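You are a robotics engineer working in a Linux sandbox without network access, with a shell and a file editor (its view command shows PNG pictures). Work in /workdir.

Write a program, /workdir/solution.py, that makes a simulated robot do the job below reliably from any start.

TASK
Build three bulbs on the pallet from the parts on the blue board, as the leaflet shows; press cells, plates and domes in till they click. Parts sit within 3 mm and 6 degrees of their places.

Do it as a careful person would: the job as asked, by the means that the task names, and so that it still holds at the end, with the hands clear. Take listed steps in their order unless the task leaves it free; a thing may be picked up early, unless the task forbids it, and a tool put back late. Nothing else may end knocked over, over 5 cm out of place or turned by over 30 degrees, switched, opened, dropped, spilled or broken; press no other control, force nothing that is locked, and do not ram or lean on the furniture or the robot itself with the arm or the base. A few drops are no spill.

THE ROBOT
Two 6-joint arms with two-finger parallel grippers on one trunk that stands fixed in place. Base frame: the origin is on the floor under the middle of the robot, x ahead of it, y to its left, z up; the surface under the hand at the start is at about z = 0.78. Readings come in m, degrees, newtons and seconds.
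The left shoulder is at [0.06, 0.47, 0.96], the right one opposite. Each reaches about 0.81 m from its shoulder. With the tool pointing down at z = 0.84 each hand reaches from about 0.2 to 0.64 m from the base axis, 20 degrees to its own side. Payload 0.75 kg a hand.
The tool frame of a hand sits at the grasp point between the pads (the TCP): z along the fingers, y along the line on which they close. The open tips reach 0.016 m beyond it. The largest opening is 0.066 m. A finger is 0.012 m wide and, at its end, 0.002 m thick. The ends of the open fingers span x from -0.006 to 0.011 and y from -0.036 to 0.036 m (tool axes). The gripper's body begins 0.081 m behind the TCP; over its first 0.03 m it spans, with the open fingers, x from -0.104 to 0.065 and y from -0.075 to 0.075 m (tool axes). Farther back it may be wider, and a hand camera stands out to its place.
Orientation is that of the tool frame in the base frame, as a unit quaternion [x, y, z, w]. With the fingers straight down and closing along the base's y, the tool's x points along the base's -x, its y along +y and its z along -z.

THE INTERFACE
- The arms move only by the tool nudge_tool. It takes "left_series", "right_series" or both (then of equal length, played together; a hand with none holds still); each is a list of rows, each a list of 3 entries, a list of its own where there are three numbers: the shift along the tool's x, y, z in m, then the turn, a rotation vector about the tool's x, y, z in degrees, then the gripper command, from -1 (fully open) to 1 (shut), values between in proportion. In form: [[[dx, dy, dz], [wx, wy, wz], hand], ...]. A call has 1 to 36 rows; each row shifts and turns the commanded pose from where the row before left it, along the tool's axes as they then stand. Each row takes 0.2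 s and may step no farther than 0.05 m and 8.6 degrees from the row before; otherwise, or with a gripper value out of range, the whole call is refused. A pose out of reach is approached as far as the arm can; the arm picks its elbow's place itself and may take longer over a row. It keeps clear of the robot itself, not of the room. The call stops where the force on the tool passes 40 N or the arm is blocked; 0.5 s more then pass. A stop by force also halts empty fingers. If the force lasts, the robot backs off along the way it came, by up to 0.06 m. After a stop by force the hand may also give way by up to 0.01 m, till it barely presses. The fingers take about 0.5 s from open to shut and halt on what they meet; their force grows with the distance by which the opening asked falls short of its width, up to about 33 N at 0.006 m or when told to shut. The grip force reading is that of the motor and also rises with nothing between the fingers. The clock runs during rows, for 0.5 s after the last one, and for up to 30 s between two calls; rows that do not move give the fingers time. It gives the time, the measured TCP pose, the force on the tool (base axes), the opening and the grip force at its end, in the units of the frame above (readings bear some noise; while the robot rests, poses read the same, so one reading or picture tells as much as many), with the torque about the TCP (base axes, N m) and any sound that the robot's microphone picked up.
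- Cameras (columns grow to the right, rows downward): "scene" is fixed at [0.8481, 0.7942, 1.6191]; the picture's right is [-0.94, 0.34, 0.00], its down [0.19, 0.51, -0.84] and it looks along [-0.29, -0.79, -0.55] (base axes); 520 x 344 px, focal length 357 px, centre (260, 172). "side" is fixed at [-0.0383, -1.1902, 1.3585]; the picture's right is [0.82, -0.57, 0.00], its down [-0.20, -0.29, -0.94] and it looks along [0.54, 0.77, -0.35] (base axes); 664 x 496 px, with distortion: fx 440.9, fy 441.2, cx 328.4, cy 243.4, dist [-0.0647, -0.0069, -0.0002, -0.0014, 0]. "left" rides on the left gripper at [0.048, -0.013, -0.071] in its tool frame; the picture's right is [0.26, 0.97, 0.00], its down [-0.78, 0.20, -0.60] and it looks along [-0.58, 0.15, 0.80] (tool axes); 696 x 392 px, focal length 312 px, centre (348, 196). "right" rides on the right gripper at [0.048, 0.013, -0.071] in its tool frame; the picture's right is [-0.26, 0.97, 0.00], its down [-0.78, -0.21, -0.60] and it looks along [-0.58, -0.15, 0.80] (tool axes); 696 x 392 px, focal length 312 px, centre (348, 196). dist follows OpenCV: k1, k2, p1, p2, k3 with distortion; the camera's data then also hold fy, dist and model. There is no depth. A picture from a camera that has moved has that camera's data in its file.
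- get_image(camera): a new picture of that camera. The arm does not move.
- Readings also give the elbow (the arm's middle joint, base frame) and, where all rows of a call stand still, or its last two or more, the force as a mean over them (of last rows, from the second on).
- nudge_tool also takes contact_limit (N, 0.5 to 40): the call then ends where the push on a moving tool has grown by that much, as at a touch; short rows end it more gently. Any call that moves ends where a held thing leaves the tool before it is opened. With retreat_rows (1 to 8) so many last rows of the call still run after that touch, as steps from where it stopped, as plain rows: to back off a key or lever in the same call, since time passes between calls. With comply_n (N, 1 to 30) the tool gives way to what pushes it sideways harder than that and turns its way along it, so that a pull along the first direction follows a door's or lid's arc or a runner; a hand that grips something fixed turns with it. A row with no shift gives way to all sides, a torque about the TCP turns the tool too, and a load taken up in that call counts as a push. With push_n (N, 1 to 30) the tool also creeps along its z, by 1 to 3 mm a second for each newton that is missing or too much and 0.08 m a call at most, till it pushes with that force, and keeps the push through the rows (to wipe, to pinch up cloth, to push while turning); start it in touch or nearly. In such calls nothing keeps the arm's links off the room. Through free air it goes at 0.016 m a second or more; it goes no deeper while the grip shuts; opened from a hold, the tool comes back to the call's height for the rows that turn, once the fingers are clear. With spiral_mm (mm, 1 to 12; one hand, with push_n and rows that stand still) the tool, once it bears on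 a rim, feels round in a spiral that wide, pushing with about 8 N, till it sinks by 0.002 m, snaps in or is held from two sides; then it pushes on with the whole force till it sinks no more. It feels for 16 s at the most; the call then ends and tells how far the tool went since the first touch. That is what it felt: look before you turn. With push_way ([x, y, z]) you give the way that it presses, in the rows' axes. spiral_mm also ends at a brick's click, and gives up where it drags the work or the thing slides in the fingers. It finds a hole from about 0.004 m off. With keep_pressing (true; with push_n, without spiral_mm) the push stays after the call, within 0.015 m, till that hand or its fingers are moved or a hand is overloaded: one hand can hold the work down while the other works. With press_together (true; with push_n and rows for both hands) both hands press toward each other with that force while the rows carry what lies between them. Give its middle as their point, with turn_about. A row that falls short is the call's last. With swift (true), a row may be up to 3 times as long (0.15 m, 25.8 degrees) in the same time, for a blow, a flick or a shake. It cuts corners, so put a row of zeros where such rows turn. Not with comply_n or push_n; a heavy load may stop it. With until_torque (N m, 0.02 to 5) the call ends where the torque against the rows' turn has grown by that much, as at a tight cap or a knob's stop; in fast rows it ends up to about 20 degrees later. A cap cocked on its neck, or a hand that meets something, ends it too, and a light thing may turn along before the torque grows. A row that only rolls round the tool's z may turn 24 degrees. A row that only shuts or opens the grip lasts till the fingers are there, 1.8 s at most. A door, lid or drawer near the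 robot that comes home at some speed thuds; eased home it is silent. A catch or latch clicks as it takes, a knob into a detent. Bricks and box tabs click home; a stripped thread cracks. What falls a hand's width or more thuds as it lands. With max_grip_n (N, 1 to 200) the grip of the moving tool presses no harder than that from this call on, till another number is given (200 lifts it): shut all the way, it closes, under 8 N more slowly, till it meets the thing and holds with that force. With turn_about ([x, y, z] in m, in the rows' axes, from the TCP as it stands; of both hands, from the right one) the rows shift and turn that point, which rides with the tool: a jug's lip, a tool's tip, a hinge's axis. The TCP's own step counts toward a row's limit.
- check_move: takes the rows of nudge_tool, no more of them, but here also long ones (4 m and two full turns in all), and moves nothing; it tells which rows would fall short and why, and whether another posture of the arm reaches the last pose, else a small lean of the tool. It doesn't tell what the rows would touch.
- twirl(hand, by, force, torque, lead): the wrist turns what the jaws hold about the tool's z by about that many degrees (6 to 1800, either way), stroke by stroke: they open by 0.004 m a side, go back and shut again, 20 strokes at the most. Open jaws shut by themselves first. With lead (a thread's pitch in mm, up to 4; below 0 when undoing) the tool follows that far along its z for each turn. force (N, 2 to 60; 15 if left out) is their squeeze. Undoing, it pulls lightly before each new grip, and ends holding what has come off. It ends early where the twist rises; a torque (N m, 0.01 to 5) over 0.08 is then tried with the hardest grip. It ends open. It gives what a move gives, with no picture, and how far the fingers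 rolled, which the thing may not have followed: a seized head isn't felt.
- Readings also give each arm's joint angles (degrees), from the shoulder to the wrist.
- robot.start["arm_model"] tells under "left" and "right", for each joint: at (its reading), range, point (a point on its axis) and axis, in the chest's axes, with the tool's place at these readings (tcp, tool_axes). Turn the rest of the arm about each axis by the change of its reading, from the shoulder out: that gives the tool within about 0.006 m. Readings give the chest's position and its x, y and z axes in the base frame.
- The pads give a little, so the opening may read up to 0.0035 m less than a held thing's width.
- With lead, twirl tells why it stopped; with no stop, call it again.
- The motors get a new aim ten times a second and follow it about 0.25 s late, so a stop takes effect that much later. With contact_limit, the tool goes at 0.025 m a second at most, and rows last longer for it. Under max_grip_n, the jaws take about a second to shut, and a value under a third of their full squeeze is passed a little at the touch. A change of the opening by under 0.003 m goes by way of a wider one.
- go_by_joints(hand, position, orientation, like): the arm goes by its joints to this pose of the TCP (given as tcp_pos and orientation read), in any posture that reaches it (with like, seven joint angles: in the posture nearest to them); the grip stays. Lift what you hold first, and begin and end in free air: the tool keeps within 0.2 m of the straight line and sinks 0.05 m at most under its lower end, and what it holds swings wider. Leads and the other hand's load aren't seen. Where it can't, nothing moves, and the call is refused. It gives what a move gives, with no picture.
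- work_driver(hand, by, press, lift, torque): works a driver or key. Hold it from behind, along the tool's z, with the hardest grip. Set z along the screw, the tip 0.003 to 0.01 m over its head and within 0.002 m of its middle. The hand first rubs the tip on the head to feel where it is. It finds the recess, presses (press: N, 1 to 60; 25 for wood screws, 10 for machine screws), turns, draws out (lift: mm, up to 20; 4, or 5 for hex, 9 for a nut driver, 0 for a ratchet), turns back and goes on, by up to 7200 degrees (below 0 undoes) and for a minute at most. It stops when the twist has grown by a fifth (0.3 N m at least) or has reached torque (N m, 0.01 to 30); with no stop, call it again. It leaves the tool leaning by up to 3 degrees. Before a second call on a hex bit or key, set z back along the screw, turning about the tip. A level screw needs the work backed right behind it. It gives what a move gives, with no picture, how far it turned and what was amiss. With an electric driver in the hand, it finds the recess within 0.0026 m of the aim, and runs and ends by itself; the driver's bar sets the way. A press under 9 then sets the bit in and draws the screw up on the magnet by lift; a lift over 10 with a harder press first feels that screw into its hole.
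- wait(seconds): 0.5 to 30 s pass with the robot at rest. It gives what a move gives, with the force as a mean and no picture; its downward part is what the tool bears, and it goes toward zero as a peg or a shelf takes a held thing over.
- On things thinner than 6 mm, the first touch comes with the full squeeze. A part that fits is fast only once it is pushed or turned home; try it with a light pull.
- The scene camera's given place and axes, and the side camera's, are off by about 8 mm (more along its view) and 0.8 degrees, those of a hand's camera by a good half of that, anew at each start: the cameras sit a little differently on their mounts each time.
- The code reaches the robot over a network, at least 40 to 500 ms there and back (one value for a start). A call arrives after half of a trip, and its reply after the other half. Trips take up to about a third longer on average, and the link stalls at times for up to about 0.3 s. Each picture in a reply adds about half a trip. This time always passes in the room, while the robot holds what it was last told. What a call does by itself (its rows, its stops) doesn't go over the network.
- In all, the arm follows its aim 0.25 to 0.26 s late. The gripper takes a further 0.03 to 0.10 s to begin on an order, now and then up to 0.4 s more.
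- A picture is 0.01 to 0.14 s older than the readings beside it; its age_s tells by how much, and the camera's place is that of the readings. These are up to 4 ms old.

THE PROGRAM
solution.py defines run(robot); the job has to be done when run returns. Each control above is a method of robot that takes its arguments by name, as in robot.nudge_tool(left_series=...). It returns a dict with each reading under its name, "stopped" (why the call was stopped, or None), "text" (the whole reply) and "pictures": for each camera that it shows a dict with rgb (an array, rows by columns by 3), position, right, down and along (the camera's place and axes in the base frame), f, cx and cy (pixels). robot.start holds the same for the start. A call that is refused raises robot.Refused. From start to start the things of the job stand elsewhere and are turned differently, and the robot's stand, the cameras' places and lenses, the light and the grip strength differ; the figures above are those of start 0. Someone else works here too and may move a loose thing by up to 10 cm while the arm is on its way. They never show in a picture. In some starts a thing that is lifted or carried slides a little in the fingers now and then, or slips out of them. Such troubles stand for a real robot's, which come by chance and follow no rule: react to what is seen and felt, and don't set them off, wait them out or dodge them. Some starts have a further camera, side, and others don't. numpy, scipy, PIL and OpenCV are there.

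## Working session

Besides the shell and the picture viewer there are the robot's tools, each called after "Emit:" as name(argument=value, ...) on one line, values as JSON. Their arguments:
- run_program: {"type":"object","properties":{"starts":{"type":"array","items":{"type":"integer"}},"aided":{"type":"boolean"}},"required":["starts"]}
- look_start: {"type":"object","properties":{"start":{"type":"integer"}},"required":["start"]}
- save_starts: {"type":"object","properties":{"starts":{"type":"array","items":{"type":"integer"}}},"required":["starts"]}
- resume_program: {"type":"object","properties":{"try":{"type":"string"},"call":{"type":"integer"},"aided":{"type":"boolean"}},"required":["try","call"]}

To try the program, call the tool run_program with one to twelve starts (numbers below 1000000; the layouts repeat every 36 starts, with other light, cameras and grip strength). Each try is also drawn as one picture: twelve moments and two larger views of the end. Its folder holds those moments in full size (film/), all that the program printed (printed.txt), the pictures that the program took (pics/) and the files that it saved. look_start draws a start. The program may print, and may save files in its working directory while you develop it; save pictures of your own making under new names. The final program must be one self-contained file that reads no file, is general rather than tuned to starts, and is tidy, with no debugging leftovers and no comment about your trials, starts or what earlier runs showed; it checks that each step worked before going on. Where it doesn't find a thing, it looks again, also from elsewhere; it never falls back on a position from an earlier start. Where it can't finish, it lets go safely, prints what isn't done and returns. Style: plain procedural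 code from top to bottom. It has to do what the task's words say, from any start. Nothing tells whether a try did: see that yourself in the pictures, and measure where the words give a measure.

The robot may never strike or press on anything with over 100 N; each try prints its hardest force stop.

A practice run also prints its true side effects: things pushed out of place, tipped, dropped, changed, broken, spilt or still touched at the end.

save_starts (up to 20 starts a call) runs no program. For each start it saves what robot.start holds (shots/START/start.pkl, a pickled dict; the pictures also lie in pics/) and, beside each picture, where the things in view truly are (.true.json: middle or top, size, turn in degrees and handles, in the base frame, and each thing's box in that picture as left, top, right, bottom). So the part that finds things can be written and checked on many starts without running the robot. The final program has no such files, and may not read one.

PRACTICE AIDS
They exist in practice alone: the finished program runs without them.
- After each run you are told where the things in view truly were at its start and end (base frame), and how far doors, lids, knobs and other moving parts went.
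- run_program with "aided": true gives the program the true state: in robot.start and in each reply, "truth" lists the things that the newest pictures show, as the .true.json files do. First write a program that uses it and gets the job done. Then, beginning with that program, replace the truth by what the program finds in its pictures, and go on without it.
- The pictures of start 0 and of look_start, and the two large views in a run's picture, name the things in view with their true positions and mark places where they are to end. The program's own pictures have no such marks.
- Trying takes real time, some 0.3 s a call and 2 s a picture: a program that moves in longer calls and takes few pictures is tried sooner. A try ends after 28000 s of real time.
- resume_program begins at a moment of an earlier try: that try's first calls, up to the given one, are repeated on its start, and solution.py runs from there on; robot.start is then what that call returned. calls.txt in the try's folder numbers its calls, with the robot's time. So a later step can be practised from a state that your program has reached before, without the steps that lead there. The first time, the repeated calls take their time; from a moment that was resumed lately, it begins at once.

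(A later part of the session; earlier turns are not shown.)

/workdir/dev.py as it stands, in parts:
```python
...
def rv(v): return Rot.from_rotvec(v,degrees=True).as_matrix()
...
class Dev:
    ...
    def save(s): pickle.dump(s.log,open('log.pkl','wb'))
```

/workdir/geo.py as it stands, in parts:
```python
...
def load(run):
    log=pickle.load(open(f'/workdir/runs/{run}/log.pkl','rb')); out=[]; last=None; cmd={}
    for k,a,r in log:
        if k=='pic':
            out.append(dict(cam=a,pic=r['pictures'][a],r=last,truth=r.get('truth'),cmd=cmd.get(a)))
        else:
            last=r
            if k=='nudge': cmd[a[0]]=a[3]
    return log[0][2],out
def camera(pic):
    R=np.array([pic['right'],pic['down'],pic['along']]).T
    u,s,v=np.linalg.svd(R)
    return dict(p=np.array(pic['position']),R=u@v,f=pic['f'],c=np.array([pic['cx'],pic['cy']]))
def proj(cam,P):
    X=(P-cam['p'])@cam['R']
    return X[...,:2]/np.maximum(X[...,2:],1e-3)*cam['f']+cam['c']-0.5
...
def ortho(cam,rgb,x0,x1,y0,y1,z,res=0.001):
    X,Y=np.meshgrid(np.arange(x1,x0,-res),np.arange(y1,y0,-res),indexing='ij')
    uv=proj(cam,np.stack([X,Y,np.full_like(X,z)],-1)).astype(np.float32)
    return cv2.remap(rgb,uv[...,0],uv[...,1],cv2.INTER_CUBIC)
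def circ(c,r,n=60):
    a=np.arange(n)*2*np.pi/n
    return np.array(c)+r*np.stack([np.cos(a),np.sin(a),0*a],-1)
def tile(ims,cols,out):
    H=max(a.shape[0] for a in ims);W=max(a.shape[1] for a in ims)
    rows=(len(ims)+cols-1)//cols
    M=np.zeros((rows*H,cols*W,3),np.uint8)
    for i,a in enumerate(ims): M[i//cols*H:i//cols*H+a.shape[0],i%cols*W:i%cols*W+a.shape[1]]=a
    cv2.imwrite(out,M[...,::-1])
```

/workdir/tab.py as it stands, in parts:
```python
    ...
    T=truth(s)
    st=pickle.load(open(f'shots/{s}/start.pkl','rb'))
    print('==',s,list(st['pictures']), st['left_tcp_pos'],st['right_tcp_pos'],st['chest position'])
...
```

View /workdir/v/a.png

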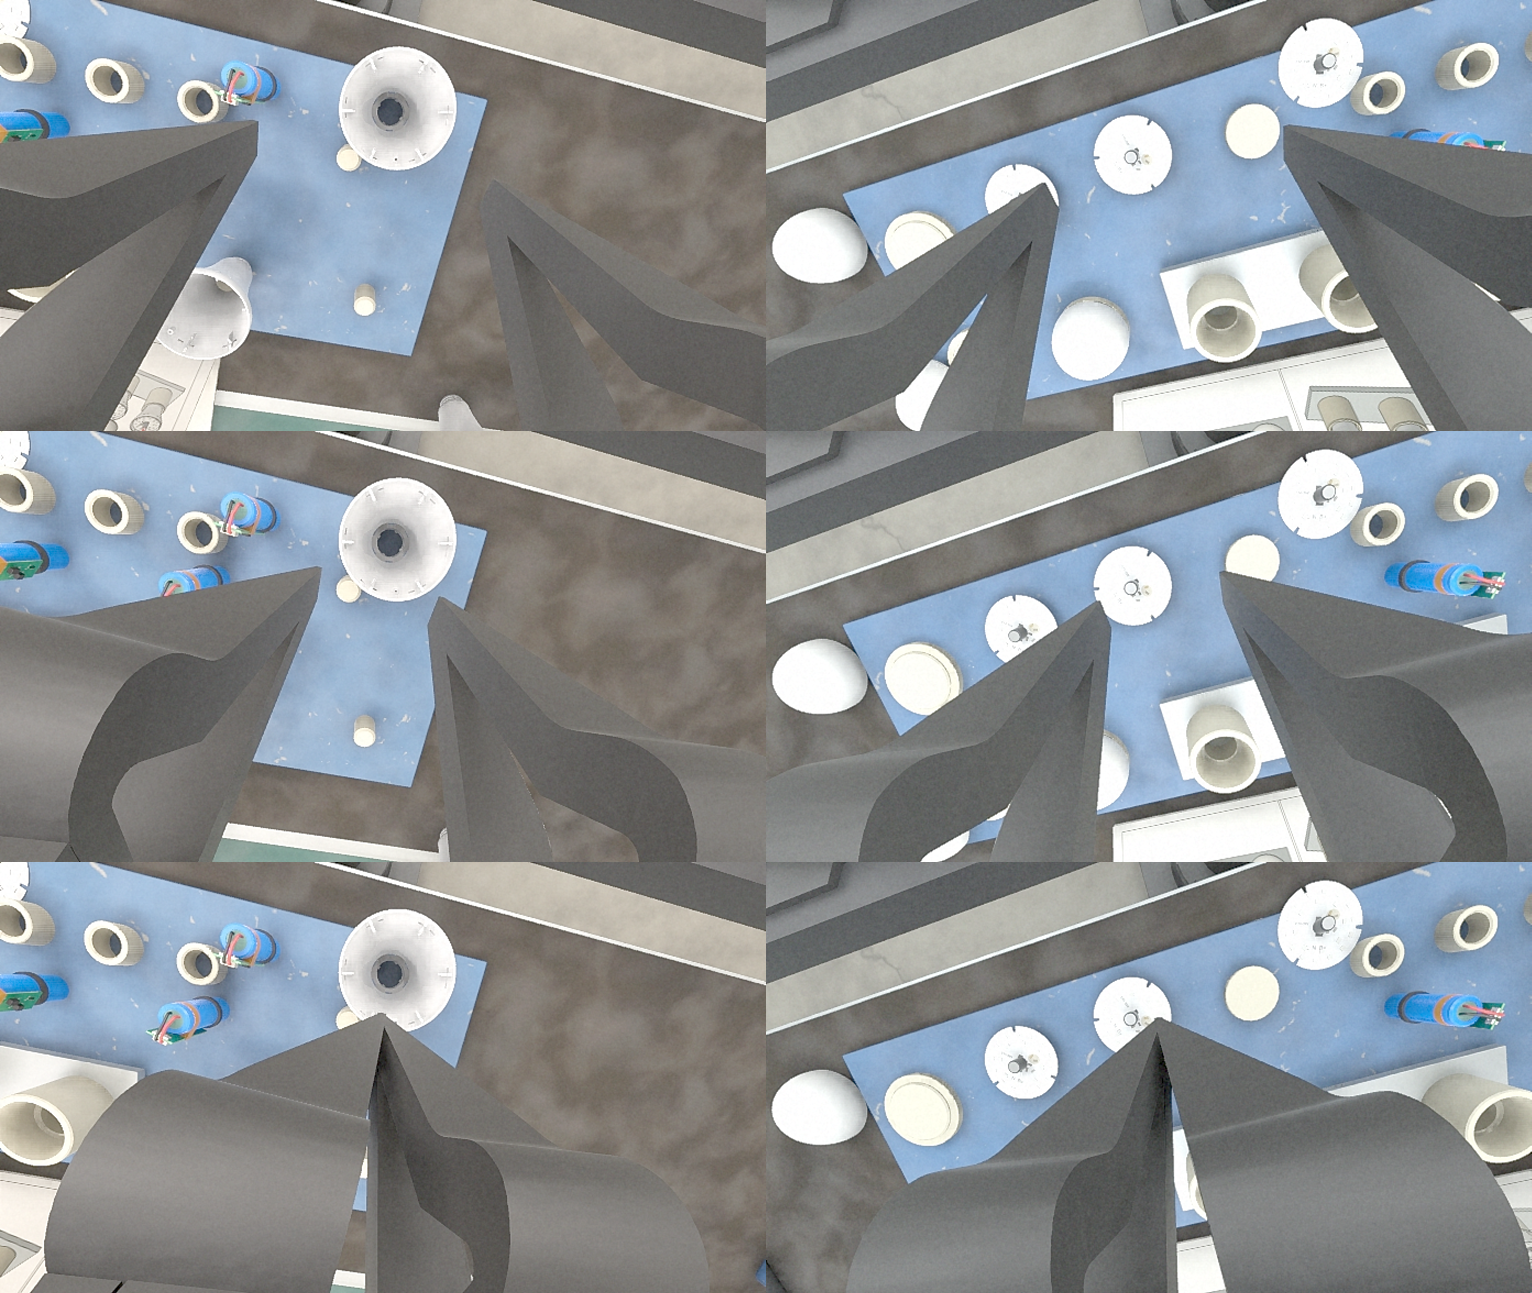

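```bash
cd /workdir; cat > fing.py <<'E'
from geo import *
from scipy.optimize import least_squares
import glob
MOUNT={'left':(np.array([0.048,-0.013,-0.0704]),rv([-31.12,-23.95,72.44])),'right':(np.array([0.048,0.0126,-0.0704]),rv([-25.66,-33.36,100.85]))}
def mcam(h,x):
    p,R=MOUNT[h]; return dict(p=p+x[:3],R=R@rv(x[3:6]),f=312.2,c=np.array([348,196.]))
if __name__=='__main__':
    # rough triangulation from hand-picked pixels of start 0
    obs={'A':[(-1,.066,257,122),(-1,.033,319,136),(1,.033,440,166),(1,0,383,152),(1,.066,496,181)],'B':[(-1,.066,257,154),(-1,.033,317,168),(1,.033,428,195),(1,.066,481,207)]}
    def res(x):
        cam=mcam('left',np.r_[x[:3],0,0,0]); r=[]
        for k,P in(('A',x[3:6]),('B',x[6:9])):
            for s,o,u,v in obs[k]: r+=list(proj(cam,np.array([P[0],s*(P[1]+o/2),P[2]]))-np.array([u,v])/1.1)
        return np.r_[r,x[:3]/0.003]
    s=least_squares(res,[0,0,0,.006,0,.016,-.006,0,.016]);print(s.x,s.fun)
    x=s.x;cam=mcam('left',np.r_[x[:3],0,0,0])
    # far ends of the long edges
    for name,P0,O in(('up',x[3:6],[(-1,.066,0,149),(-1,.033,75,191),(1,.033,655,307),(1,.066,700,312)]),('low',x[6:9],[(-1,.066,108,430),(-1,.033,213,430),(1,.033,454,430),(1,.066,522,430)])):
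        def res(y):
            r=[]
            for s,o,u,v in O:
                a=proj(cam,np.array([P0[0],s*(P0[1]+o/2),P0[2]]));b=proj(cam,np.array([y[0],s*(y[1]+o/2),-0.03]));t=(b-a)/np.linalg.norm(b-a);q=np.array([u,v])/1.1-a
                r.append(t[0]*q[1]-t[1]*q[0])
            return r
        s=least_squares(res,[P0[0],0.005]);print(name,s.x,s.fun)
E
python3 fing.py; python3 - <<'E'
from geo import *
st,V=load('005_start0')
ims=[]
for i in (0,1,2,16,17,18):
    v=V[i];im=(255*(v['pic']['rgb']/255.)**0.55).astype(np.uint8)[90:240,190:510]
    ims.append(cv2.resize(im,None,fx=2.4,fy=2.4,interpolation=cv2.INTER_CUBIC))
tile([ims[i] for i in(0,3,1,4,2,5)],2,'v/a.png')
E
```

```text
[ 0.      0.0023 -0.      0.0077  0.0004  0.0144 -0.0012 -0.0004  0.0131] [-0.8597 -0.2938  1.0819  1.0644  0.7493  0.2852  0.4613  0.4246 -0.7309 -1.41   -0.9121  0.8172  0.2663  0.747   0.2115 -0.8905 -0.1801 -0.9445  0.
  0.7779 -0.    ]
up [0.0132 0.0274] [ 3.0813 -2.2141 -3.5385  4.7534]
low [-0.0177  0.0042] [-2.5776  0.3819 -3.6671  0.4962]
```

View /workdir/v/a.png

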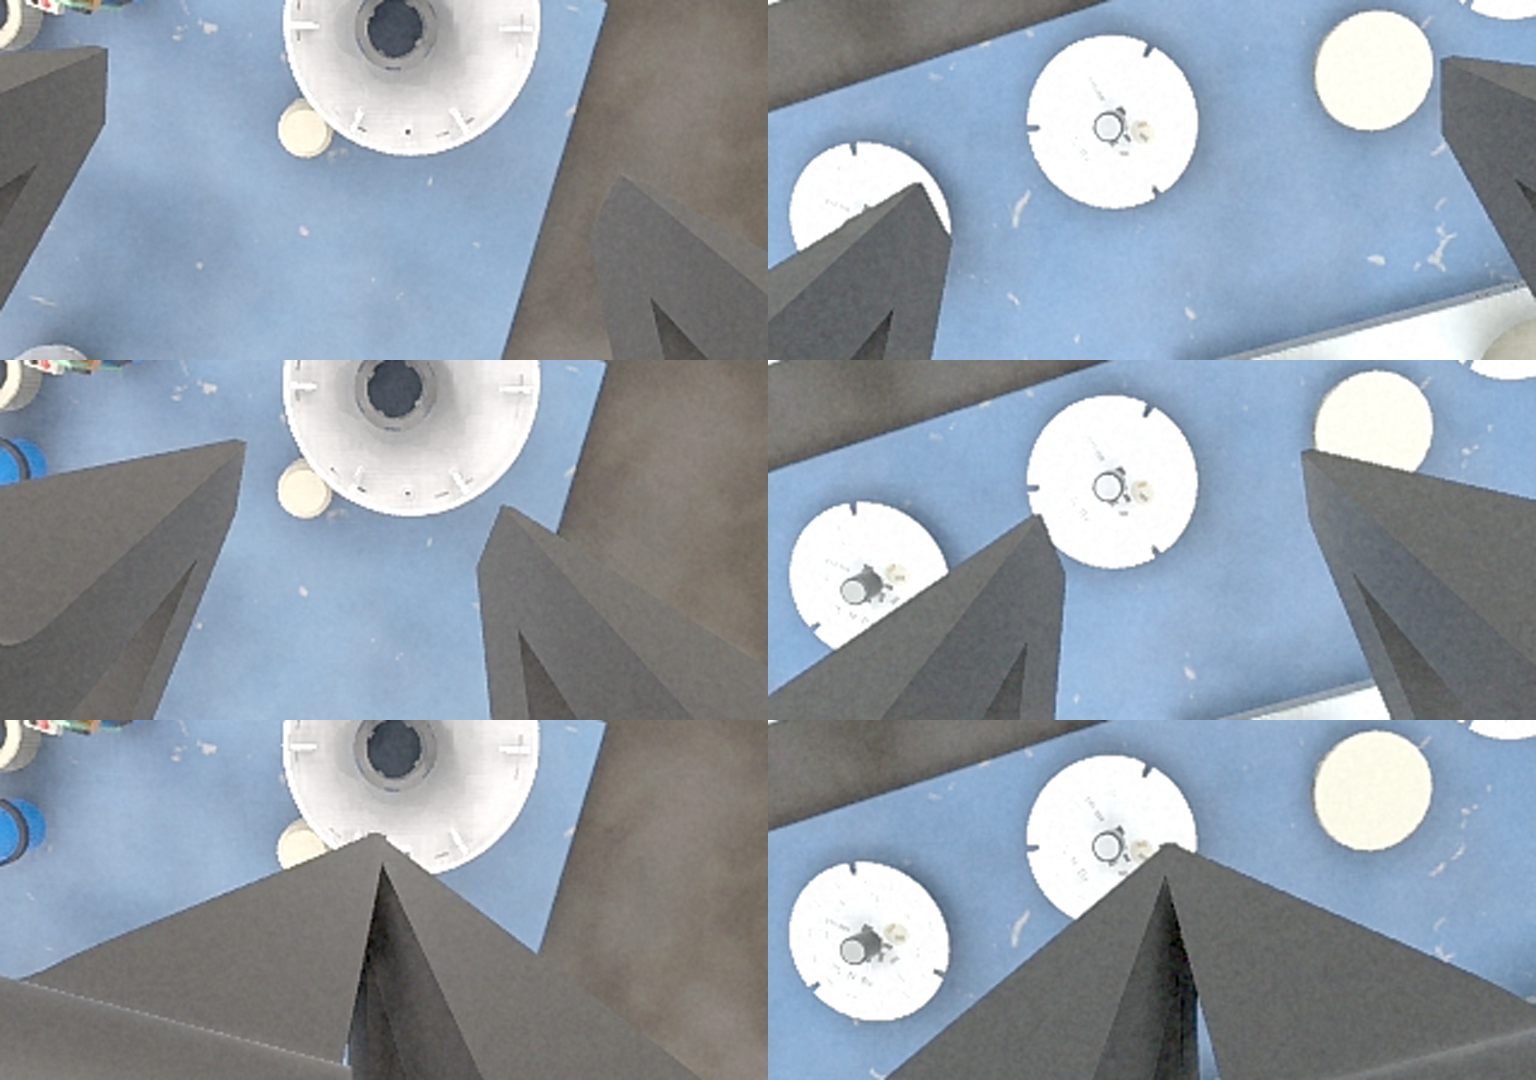

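```bash
cd /workdir; cat > fing2.py <<'E'
from fing import *
def samp(img,uv):
    uv=uv.astype(np.float32); return cv2.remap(img,uv[...,0],uv[...,1],cv2.INTER_LINEAR,borderMode=cv2.BORDER_REPLICATE)
F0=np.array([[.0077,-.0003,.0135],[-.0012,-.0003,.0135], [-.0012,-.0003,.0135],[-.0177,.0042,-.03], [.0077,.001,.0135],[.0132,.0274,-.03]])
TS=[np.linspace(.15,.85,10),np.linspace(.05,1.0,30),np.linspace(.08,.8,30)]
def pts(F,o,cam):
    U=[];N=[]
    for s in(-1,1):
        for k in range(3):
            a,b=[np.array([q[0],s*(q[1]+o/2),q[2]]) for q in F[2*k:2*k+2]]
            uv=proj(cam,a+(b-a)*TS[k][:,None]);t=uv[-1]-uv[0];t/=np.linalg.norm(t)
            n=np.array([t[1],-t[0]])*(-s if k<2 else s)
            U.append(uv);N.append(np.tile(n,(len(uv),1)))
    return np.vstack(U),np.vstack(N)
def prep(rgb): return cv2.GaussianBlur(rgb.max(2).astype(np.float32),(0,0),0.7)
def edges(img,uv,n,R):
    o=np.arange(-R-1.5,R+1.51,0.5);P=samp(img,uv[:,None]+o[None,:,None]*n[:,None])
    g=(P[:,4:]-P[:,:-4]);o=o[2:-2]; g=g*(P[:,:-4]<130)
    k=np.argmax(g[:,1:-1],1)+1;i=np.arange(len(k));a,b,c=g[i,k-1],g[i,k],g[i,k+1]
    d=o[k]+0.25*(a-c)/np.minimum(a-2*b+c,-1e-6)
    ok=(b>20)&(b>=a)&(b>=c)&(uv[:,0]>3)&(uv[:,0]<692)&(uv[:,1]<388)
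    return uv+n*np.where(ok,d,0)[:,None],ok
sets=[]
for run in('005_start0','005_start3','005_start8','005_start17'):
    st,V=load(run)
    for h in('left','right'):
        vs=[v for v in V if v['cam']==h]
        sets.append((h,[(0.066,np.max([prep(v['pic']['rgb']) for v in vs[3:]],0))]+[(v['r'][h+'_opening'],prep(v['pic']['rgb'])) for v in (vs[0],vs[1],vs[5],vs[6],vs[7])]))
for s in range(38):
    if s in(0,3,8,17): continue
    st=pickle.load(open(f'shots/{s}/start.pkl','rb'))
    for h in('left','right'): sets.append((h,[(st[h+'_opening'],prep(st['pictures'][h]['rgb']))]))
SIG=np.array([.004]*3+[.4]*3)
def coarse(h,ims):
    o,img=ims[0];img=cv2.GaussianBlur(np.clip(img,50,130),(0,0),2);best=(-1e9,None)
    rng=np.random.default_rng(0);c=np.zeros(3)
    for sg,n in((.004,1500),(.0015,300),(.0006,200)):
        for d in c+rng.normal(size=(n,3))*sg:
            uv,nn=pts(F0,o,mcam(h,np.r_[d,0,0,0]));q=samp(img,np.stack([uv+3*nn,uv-3*nn]));sc=(q[0]-q[1]).sum()
            if sc>best[0]:best=(sc,d)
        c=best[1]
    return np.r_[c,0,0,0]
import os
X=np.load('fx.npy') if os.path.exists('fx.npy') else np.array([coarse(*s) for s in sets]);np.save('fx.npy',X)
F=F0.copy()
FREE=[(0,0),(0,1),(0,2),(1,1),(1,2),(2,0),(2,1),(3,0),(3,1),(4,0),(4,1),(5,0),(5,1)]
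def mk(f):
    F=F0.copy()
    for (i,j),v in zip(FREE,f):F[i,j]+=v
    return F
f=np.zeros(len(FREE))
for it,R in enumerate((8,6,5,4,3,3,2,2,2,2)):
    Hs=np.eye(len(f))/0.005**2;gs=-f/0.005**2;keep=[];rr=[]
    for (h,ims),x in zip(sets,X):
        E=[]
        for o,img in ims:
            uv,n=pts(mk(f),o,mcam(h,x));e,ok=edges(img,uv,n,R);E.append((o,e,n,ok))
        def res(x,f): return np.concatenate([(((pts(mk(f),o,mcam(h,x))[0]-e)*n).sum(1))[ok] for o,e,n,ok in E])
        r=res(x,f);J=np.array([(res(x+d,f)-r)/d.sum() for d in np.diag(SIG*.01)]).T;K=np.array([(res(x,f+d)-r)/1e-5 for d in np.eye(len(f))*1e-5]).T
        w=1/(1+(r/(R/4))**2)/1.0
        A=J.T@(w[:,None]*J)+np.diag(1/SIG**2);B=J.T@(w[:,None]*K);g=-J.T@(w*r)-x/SIG**2
        Ai=np.linalg.inv(A);Hs+=K.T@(w[:,None]*K)-B.T@Ai@B;gs+=-K.T@(w*r)-B.T@Ai@g;keep.append((Ai,B,g));rr.append((np.median(abs(r)),len(r)))
    df=np.linalg.solve(Hs,gs);f+=df
    for x,(Ai,B,g) in zip(X,keep): x+=Ai@(g-B@df)
    print(it,np.median(rr,0))
print(mk(f)*1000);print(X.mean(0),X.std(0));print(np.array(rr)[:12].T);print(X[:8]);print(X[::2].mean(0),X[1::2].mean(0))
np.save('fx2.npy',X)
E
python3 fing2.py
```

```text
0 [  0.8591 112.    ]
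1 [  0.1558 108.    ]
2 [  0.1068 107.    ]
3 [  0.0985 105.    ]
4 [  0.0974 105.    ]
5 [  0.0933 105.    ]
6 [  0.0912 104.    ]
7 [  0.0947 104.    ]
8 [  0.0938 104.    ]
9 [  0.0949 104.    ]
[[  7.593    0.0535  15.5868]
 [ -1.2     -0.141   15.1665]
 [ -1.1835   0.1015  13.5   ]
 [-17.0101   4.5125 -30.    ]
 [  9.5697   3.0187  13.5   ]
 [ 18.3321  21.9017 -30.    ]]
[-0.0001  0.0001 -0.     -0.0071 -0.0455 -0.0384] [0.0037 0.003  0.0048 0.2343 0.2089 0.2968]
[[  0.0775   0.0843   0.1126   0.1238   0.0956   0.0938   0.0937   0.1227   0.1114   0.0531   0.097    0.1003]
 [617.     806.     689.     731.     567.     609.     630.     769.      85.     119.      81.     109.    ]]
[[ 0.0011  0.0027 -0.0004  0.5044 -0.0683  0.1025]
 [ 0.0031 -0.0043  0.0017 -0.0759  0.1667 -0.2886]
 [ 0.0003  0.0016  0.0005  0.1966  0.2109  0.1774]
 [ 0.0019 -0.0048 -0.0062 -0.1569 -0.207  -0.0473]
 [ 0.0032 -0.0003 -0.0008 -0.4562  0.4415 -0.4006]
 [-0.006   0.0013  0.0071  0.3295  0.3032  0.0647]
 [ 0.0027 -0.0004  0.0014  0.0746 -0.0983 -0.3804]
 [ 0.0003 -0.0007  0.0013  0.0651 -0.3045  0.1231]]
[-0.0003  0.0005 -0.0003  0.0133  0.0035 -0.0647] [ 0.0001 -0.0002  0.0002 -0.0275 -0.0945 -0.0121]
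```

```bash
cd /workdir; cat > t.py <<'E'
from fing import *
X=np.load('fx2.npy');st,V=load('005_start0')
cam=mcam('left',X[0])
def onplane(u,v,s,o,dy):
    d=cam['R']@np.array([(u/1.1+.5-348)/312.2,(v/1.1+.5-196)/312.2,1]);y=s*(o/2+dy);P=cam['p']+d*(y-cam['p'][1])/d[1];return P
for u,v in((215,660),(170,655),(140,675),(110,715),(85,765),(70,820)): print(onplane(u,v-431,-1,.033,.007))
for u,v in((565,730),(600,731),(650,760),(680,800),(693,850)): print(onplane(u,v-431,1,.033,.007))
WEDGE=np.array([[9.2,0,15.6],[9.2,2.1,15.6],[-.6,0,15.2],[-.6,2.1,15.2],[-24.3,6.6,-50],[-24.3,30,-50],[22.4,30.6,-50],[22.4,6.6,-50]])/1000
BULGE=np.array([[x,y,z] for x,z in((21,-28),(27,-33),(31,-41),(31,-52),(10,-52)) for y in(5,34)])/1000
ims=[]
for i in (0,1,2,16,17,18):
    v=V[i];h=v['cam'];c=mcam(h,X[int(h=='right')]);im=(255*(v['pic']['rgb']/255.)**0.55).astype(np.uint8);o=v['r'][h+'_opening']
    for s in(-1,1):
        for H in(WEDGE,BULGE):
            uv=proj(c,(H+[0,o/2,0])*[1,s,1]);cv2.polylines(im,[cv2.convexHull(uv.clip(-1e4,1e4).round().astype(np.int32))],True,(255,0,0))
    ims.append(im)
tile([ims[i] for i in(0,3,1,4,2,5)],2,'v/a.png')
E
python3 t.py
```

```text
[ 0.0186 -0.0235 -0.0377]
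[ 0.0269 -0.0235 -0.0471]
[ 0.0283 -0.0235 -0.0513]
[ 0.0279 -0.0235 -0.055 ]
[ 0.0264 -0.0235 -0.0578]
[ 0.0239 -0.0235 -0.06  ]
[ 0.0195  0.0235 -0.0394]
[ 0.0241  0.0235 -0.0433]
[ 0.0272  0.0235 -0.0495]
[ 0.0272  0.0235 -0.0537]
[ 0.0254  0.0235 -0.0573]
```

View /workdir/v/a.png

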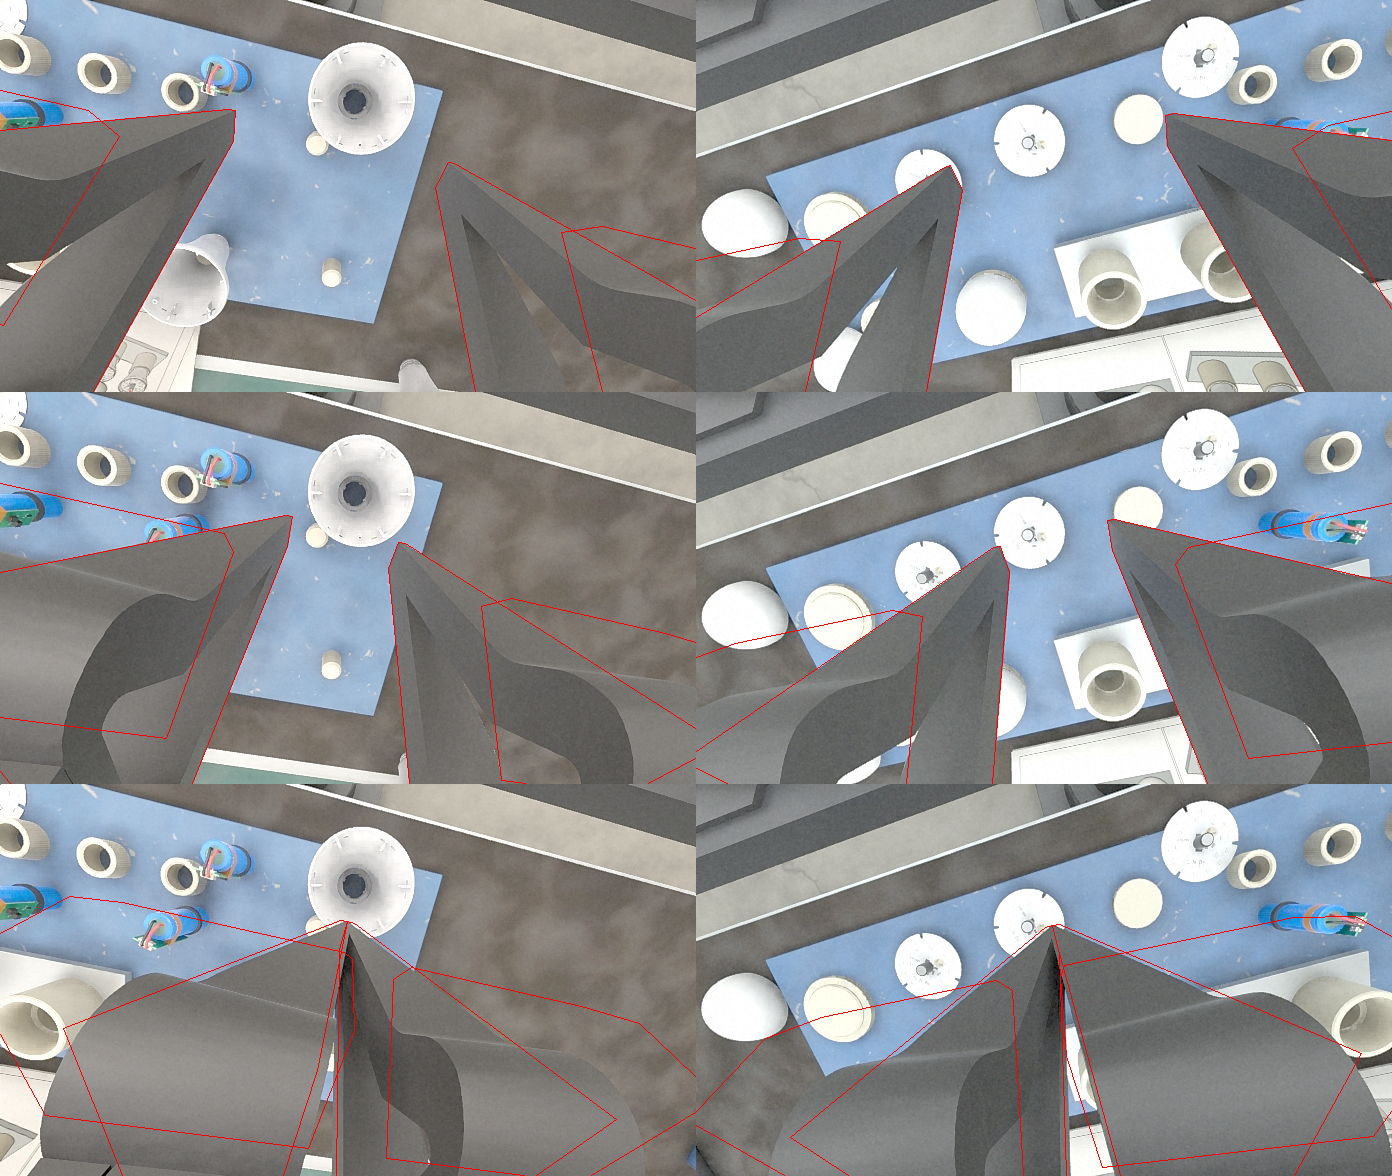

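```bash
cd /workdir
cat > lm.py <<'E'
from fing import *
def samp(img,uv):
    uv=uv.astype(np.float32); return cv2.remap(img,uv[...,0],uv[...,1],cv2.INTER_LINEAR,borderMode=cv2.BORDER_CONSTANT)
WEDGE=np.array([[9.2,0,15.6],[9.2,2.1,15.6],[-.6,0,15.2],[-.6,2.1,15.2],[-24.3,6.6,-50],[-24.3,30,-50],[22.4,30.6,-50],[22.4,6.6,-50]])/1000
BULGE=np.array([[x,y,z] for x,z in((19,-36),(27,-45),(29,-52),(26,-59),(0,-59)) for y in(6,31)])/1000
def fmask(c,o):
    m=np.zeros((392,696),np.uint8)
    for s in(-1,1):
        for H in(WEDGE,BULGE):
            uv=proj(c,(H+[0,o/2,0])*[1,s,1]);cv2.fillConvexPoly(m,cv2.convexHull(uv.clip(-1e4,1e4).round().astype(np.int32)),1)
    f=1-cv2.dilate(m,np.ones((9,9),np.uint8));f[:3]=0;f[-3:]=0;f[:,:3]=0;f[:,-3:]=0
    return f
DIM=dict(hx=.12,hy=.38,px=.058,pitch=.09,so=.025,si=.0205,sz=.844,phx=.038,phy=.135,pz=.798,
  pegr=.0075,pegz=.812,peg0x=.062,peg0y=.21,peg1x=.062,peg1y=.322,peg2x=-.055,peg2y=.285,
  padx=-.07,pad0=-.035,pad1=-.13,pad2=-.225,padr=.019,padz=.797,
  ringx=-.07,ring0=.045,ring1=.105,ring2=.165,ringo=.014,ringi=.0098,ringz=.81,
  d0x=.062,d0y=-.21,d1x=.062,d1y=-.322,d2x=-.055,d2y=-.328,dr=.034,dz=.795)
def ring(c,r,n,sg=1):
    a=np.arange(n)*2*np.pi/n;o=np.stack([np.cos(a),np.sin(a),0*a],-1);return np.array(c)+r*o,o*sg
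def line(a,b,n,o): return np.linspace(a,b,n),np.tile(o,(n,1))
def marks(D,stage=9):
    L=[]
    for s in(-1,1):
        L.append((*line([s*D['hx'],-.37,.788],[s*D['hx'],.37,.788],100,[s,0,0]),0))
        L.append((*line([-.11,s*D['hy'],.788],[.11,s*D['hy'],.788],35,[0,s,0]),0))
    for k in(-1,0,1):
        L.append((*ring([D['px'],k*D['pitch'],D['sz']],D['so'],36),1));L.append((*ring([D['px'],k*D['pitch'],D['sz']],D['si'],36,-1),1))
    if stage>0:
      for s in(-1,1):
        L.append((*line([D['px']+s*D['phx'],-.13,D['pz']],[D['px']+s*D['phx'],.13,D['pz']],40,[s,0,0]),1))
        L.append((*line([D['px']-.034,s*D['phy'],D['pz']],[D['px']+.034,s*D['phy'],D['pz']],14,[0,s,0]),1))
      for k in range(3):
        L.append((*ring([D[f'peg{k}x'],D[f'peg{k}y'],D['pegz']],D['pegr'],14),1))
        L.append((*ring([D['padx'],D[f'pad{k}'],D['padz']],D['padr'],24),1))
        L.append((*ring([D['ringx'],D[f'ring{k}'],D['ringz']],D['ringo'],18),1));L.append((*ring([D['ringx'],D[f'ring{k}'],D['ringz']],D['ringi'],14,-1),1))
        L.append((*ring([D[f'd{k}x'],D[f'd{k}y'],D['dz']],D['dr'],30),1))
    return np.vstack([l[0] for l in L]),np.vstack([l[1] for l in L]),np.concatenate([[l[2]]*len(l[0]) for l in L])
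def moved(cam,x): return dict(cam,p=cam['p']+x[:3],R=cam['R']@rv(x[3:6]))
def feats(rgb):
    a=cv2.GaussianBlur(rgb.astype(np.float32),(0,0),0.7);return np.dstack([a[...,2]-a[...,0],a[...,0]])
def coarse(cam,rgb,free,B,D):
    a=cv2.GaussianBlur(rgb.astype(np.float32),(0,0),1.5);bl=(a[...,2]-a[...,0])/(a[...,2]+a[...,0]+20)
    blue=np.clip((bl-.15)/.08,-1,1)*free
    g=np.stack(np.meshgrid(np.arange(-.16,.161,.008),np.arange(-.42,.421,.008)),-1).reshape(-1,2)
    P=np.c_[g,np.full(len(g),.788)];uv=proj(cam,P+B);k=(uv[:,0]>-40)&(uv[:,0]<736)&(uv[:,1]>-40)&(uv[:,1]<430);P=P[k];uv=uv[k]
    m=np.zeros((392+200,696+200),np.uint8)
    for k in(-1,0,1): cv2.fillConvexPoly(m,cv2.convexHull((proj(cam,B+np.vstack([circ([.058,k*.09,z],.025) for z in(.8,.844)])).clip(-3000,3000)+100).astype(np.int32)),1)
    cv2.fillConvexPoly(m,cv2.convexHull((proj(cam,B+np.array([[.058+x,y,.798] for x in(-.038,.038) for y in(-.135,.135)])).clip(-3000,3000)+100).astype(np.int32)),1)
    ins=(abs(P[:,0])<.12)&(abs(P[:,1])<.38)&(m[uv[:,1].astype(int)+100,uv[:,0].astype(int)+100]==0)
    w=np.where(ins,1.,-1.);rng=np.random.default_rng(0);c=np.zeros(6);best=-1e9
    img=np.where(blue>0,blue,blue*0.5).astype(np.float32)
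    for sg,n in((1,600),(.4,300),(.15,200)):
        for x in c+rng.normal(size=(n,6))*sg*np.array([.006,.006,.006,2.5,2.5,2.5]):
            sc=(samp(img,proj(moved(cam,x),P+B)[None])[0]*w).sum()
            if sc>best:best,bx=sc,x
        c=bx
    return c
def find(cam,ft,free,P,O,K,R):
    uv=proj(cam,P);T=np.cross([0,0,1],O);t=proj(cam,P+T*1e-4)-uv;t/=np.linalg.norm(t,axis=1,keepdims=True)+1e-12;n=np.c_[-t[:,1],t[:,0]]
    n*=np.sign(((proj(cam,P+O*1e-4)-uv)*n).sum(1))[:,None]
    o=np.arange(-R-1.5,R+1.51,0.5);Q=uv[:,None]+o[None,:,None]*n[:,None];Q=Q.clip(-1e3,1e4);pr=samp(ft,Q);pr=np.where(K[:,None]==0,pr[...,0],pr[...,1])
    g=pr[:,:-4]-pr[:,4:];o=o[2:-2]
    k=np.argmax(g[:,1:-1],1)+1;i=np.arange(len(k));a,b,c=g[i,k-1],g[i,k],g[i,k+1]
    d=o[k]+0.25*(a-c)/np.minimum(a-2*b+c,-1e-6)
    ok=(b>12)&(b>=a)&(b>=c)&(samp(free,Q).min(1)>0)&(((P-cam['p'])@cam['R'])[:,2]>.03)
    return uv+n*np.where(ok,d,0)[:,None],n,ok
SIG=np.array([.01]*3+[3]*3)
def step(cam,x,ft,free,B,D,R,stage,keys=()):
    P,O,K=marks(D,stage);e,n,ok=find(moved(cam,x),ft,free,P+B,O,K,R);e,n=e[ok],n[ok]
    res=lambda x,P:((proj(moved(cam,x),P[ok]+B)-e)*n).sum(1)
    r=res(x,P);J=np.array([(res(x+d,P)-r)/d.sum() for d in np.diag(SIG*.001)]).T
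    Kk=np.array([(res(x,marks({**D,k:D[k]+1e-5},stage)[0])-r)/1e-5 for k in keys]).reshape(len(keys),len(r)).T
    w=1/(1+(r/(R/4))**2)**2
    return r,J,Kk,w
def runs(names):
    X=np.load('fx2.npy');out=[]
    for i,(run,b) in enumerate(names):
        st,V=load(run)
        for v in V:
            h=v['cam'];m=mcam(h,X[2*i+int(h=='right')]);c0=camera(v['pic']);m0=mcam(h,np.zeros(6))
            Rt=c0['R']@m0['R'].T;pt=c0['p']-Rt@m0['p']
            v.update(run=i,mount=m,tool=(pt,Rt),c=dict(c0,p=pt+Rt@m['p'],R=Rt@m['R']),free=fmask(m,v['r'][h+'_opening']),B=np.array([*b,0]),model=st['arm_model'][h])
            if v['r'][h+'_opening']>.06: out.append(v)
    return out
NAMES=[('005_start0',(.375,-.15)),('005_start3',(.375,-.05)),('005_start8',(.475,-.05)),('005_start17',(.425,-.1))]
if __name__=='__main__':
    V=runs(NAMES);XS=[]
    for v in V:
        x=coarse(v['c'],v['pic']['rgb'],v['free'],v['B'],DIM);ft=feats(v['pic']['rgb'])
        for R in(10,8,6,5,4,3,3,2):
            r,J,_,w=step(v['c'],x,ft,v['free'],v['B'],DIM,R,0)
            x=x+np.linalg.solve(J.T@(w[:,None]*J)+np.diag(1/SIG**2),-J.T@(w*r)-x/SIG**2)
        XS.append(x)
    np.save('lmx.npy',XS)
    ims=[]
    for z in(.80,):
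      for run in range(4):
        S=[]
        for v,x in zip(V,XS):
            if v['run']!=run: continue
            B=v['B'];c=moved(v['c'],x);a=ortho(c,np.dstack([v['pic']['rgb'],v['free']*255]),B[0]-.13,B[0]+.13,B[1]-.4,B[1]+.4,z).astype(np.float32);a[a[...,3]<250]=np.nan;S.append(a[...,:3])
        ims.append(np.nan_to_num(np.nanmedian(S,0)).astype(np.uint8))
    tile(ims,2,'v/a.png')
E
time python3 lm.py 2>&1 | grep -v Warn
```

```text
  ims.append(np.nan_to_num(np.nanmedian(S,0)).astype(np.uint8))
real	0m41.229s
user	0m39.136s
sys	0m2.333s
```

View /workdir/v/a.png

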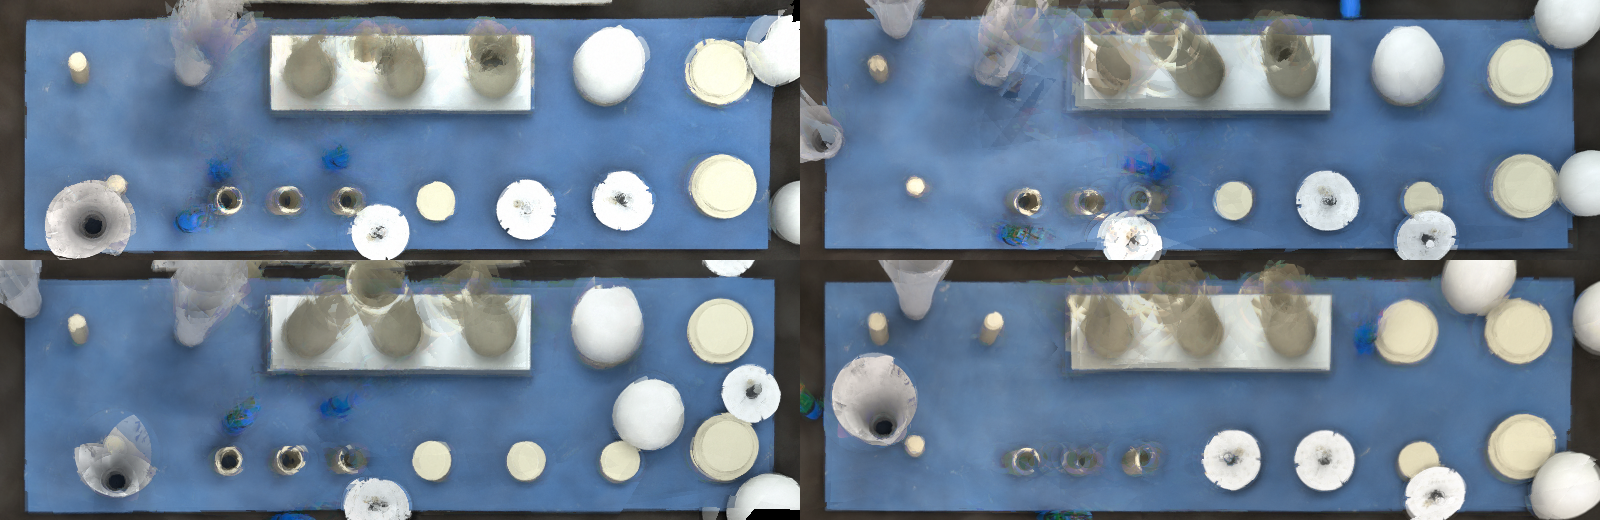

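```bash
cd /workdir; cat > lm2.py <<'E'
from lm import *
V=runs(NAMES);XS=np.load('lmx.npy');D=dict(DIM,ring0=.053,ring1=.113,ring2=.171,so=.0235,si=.0195)
keys=[k for k in D if k not in('hx','hy')]
FT=[feats(v['pic']['rgb']) for v in V];D0=dict(D)
for it,R in enumerate((10,8,8,6,6,5,4,4,3,3,3,2,2,2)):
    H=np.eye(len(keys))/.002**2;g=np.zeros(len(keys));keep=[];q=[]
    for v,x,ft in zip(V,XS,FT):
        r,J,K,w=step(v['c'],x,ft,v['free'],v['B'],D,R,1,keys if it>1 else ())
        Ai=np.linalg.inv(J.T@(w[:,None]*J)+np.diag(1/SIG**2));gg=-J.T@(w*r)-x/SIG**2
        B=J.T@(w[:,None]*K) if it>1 else np.zeros((6,len(keys)))
        if it>1: H+=K.T@(w[:,None]*K)-B.T@Ai@B;g+=-K.T@(w*r)-B.T@Ai@gg
        keep.append((Ai,B,gg));q.append((np.median(abs(r)),len(r),(abs(r)<.5).sum()))
    d=np.linalg.solve(H,g)*1.0
    for k,dd in zip(keys,d):D[k]+=dd
    for x,(Ai,B,gg) in zip(XS,keep):x+=Ai@(gg-B@d)
    print(it,np.median(q,0))
print({k:round(float(v),4) for k,v in D.items()})
print(np.array(q)[:,0].round(2))
pickle.dump((D,XS,q,[k[0] for k in keep]),open('lm2.pkl','wb'))
ims=[]
for i in(2,17,22,50,85,120):
    v=V[i];im=v['pic']['rgb'].copy();c=moved(v['c'],XS[i]);im=cv2.resize(im,None,fx=1.1,fy=1.1)
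    for u in proj(c,marks(D)[0]+v['B']):
        if abs(u).max()<2000: cv2.circle(im,tuple(int(x) for x in ((u+.5)*1.1-.5).round()),1,(255,0,0),-1)
    ims.append(im)
tile(ims,2,'v/a.png')
E
time python3 lm2.py
```

```text
0 [  1.4957 192.      49.    ]
1 [  1.1356 189.      55.    ]
2 [  1.0266 189.5     59.    ]
3 [  0.4326 189.5     93.5   ]
4 [  0.2976 190.     120.5   ]
5 [  0.2092 190.     135.    ]
6 [  0.1797 188.5    145.    ]
7 [  0.1797 189.5    145.    ]
8 [  0.1651 182.5    148.    ]
9 [  0.1671 182.     149.5   ]
10 [  0.1589 182.     150.    ]
11 [  0.1562 183.5    151.5   ]
12 [  0.1472 183.     152.    ]
13 [  0.1442 183.     152.5   ]
{'hx': 0.12, 'hy': 0.38, 'px': 0.0582, 'pitch': 0.095, 'so': 0.0258, 'si': 0.0212, 'sz': 0.8442, 'phx': 0.0379, 'phy': 0.1347, 'pz': 0.7996, 'pegr': 0.0091, 'pegz': 0.8105, 'peg0x': 0.0618, 'peg0y': 0.2101, 'peg1x': 0.062, 'peg1y': 0.322, 'peg2x': -0.055, 'peg2y': 0.285, 'padx': -0.0699, 'pad0': -0.035, 'pad1': -0.1299, 'pad2': -0.2249, 'padr': 0.02, 'padz': 0.7971, 'ringx': -0.0699, 'ring0': 0.0549, 'ring1': 0.115, 'ring2': 0.175, 'ringo': 0.014, 'ringi': 0.0095, 'ringz': 0.8057, 'd0x': 0.0617, 'd0y': -0.21, 'd1x': 0.062, 'd1y': -0.3219, 'd2x': -0.0549, 'd2y': -0.328, 'dr': 0.033, 'dz': 0.795}
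[0.09 0.13 0.07 0.11 0.13 0.15 0.1  0.13 0.12 0.18 0.07 0.1  0.17 0.17 0.13 0.13 0.14 0.19 0.12 0.13 0.19 0.53 0.09 0.63 0.2  0.18 0.22 0.2  0.19 0.16 0.71
 0.21 0.15 0.17 0.09 0.14 0.18 0.92 0.18 0.32 0.15 0.39 0.1  0.17 0.08 0.13 0.09 0.17 0.15 0.13 0.14 0.18 0.12 0.1  0.1  0.09 0.13 0.13 0.21 0.18 0.21 0.21
 0.1  0.1  0.15 0.11 0.21 0.08 0.08 0.07 0.13 0.2  0.17 0.07 0.14 0.19 0.16 0.18 0.09 0.88 0.09 0.14 0.19 0.2  0.1  0.1  0.11 0.19 0.07 0.1  0.08 0.12 0.1
 0.15 0.1  0.2  0.19 0.13 0.09 0.18 0.12 0.17 0.1  0.11 0.1  0.06 0.07 0.6  0.15 0.16 0.11 0.1  0.11 0.14 0.1  0.37 0.17 0.18 0.25 0.15 0.19 0.32 0.81 0.15
 0.12 0.27 0.18 0.14 0.12 0.23 0.28 0.28 0.24 0.14 0.26 0.11]
real	0m55.244s
user	1m3.071s
sys	0m0.659s
```

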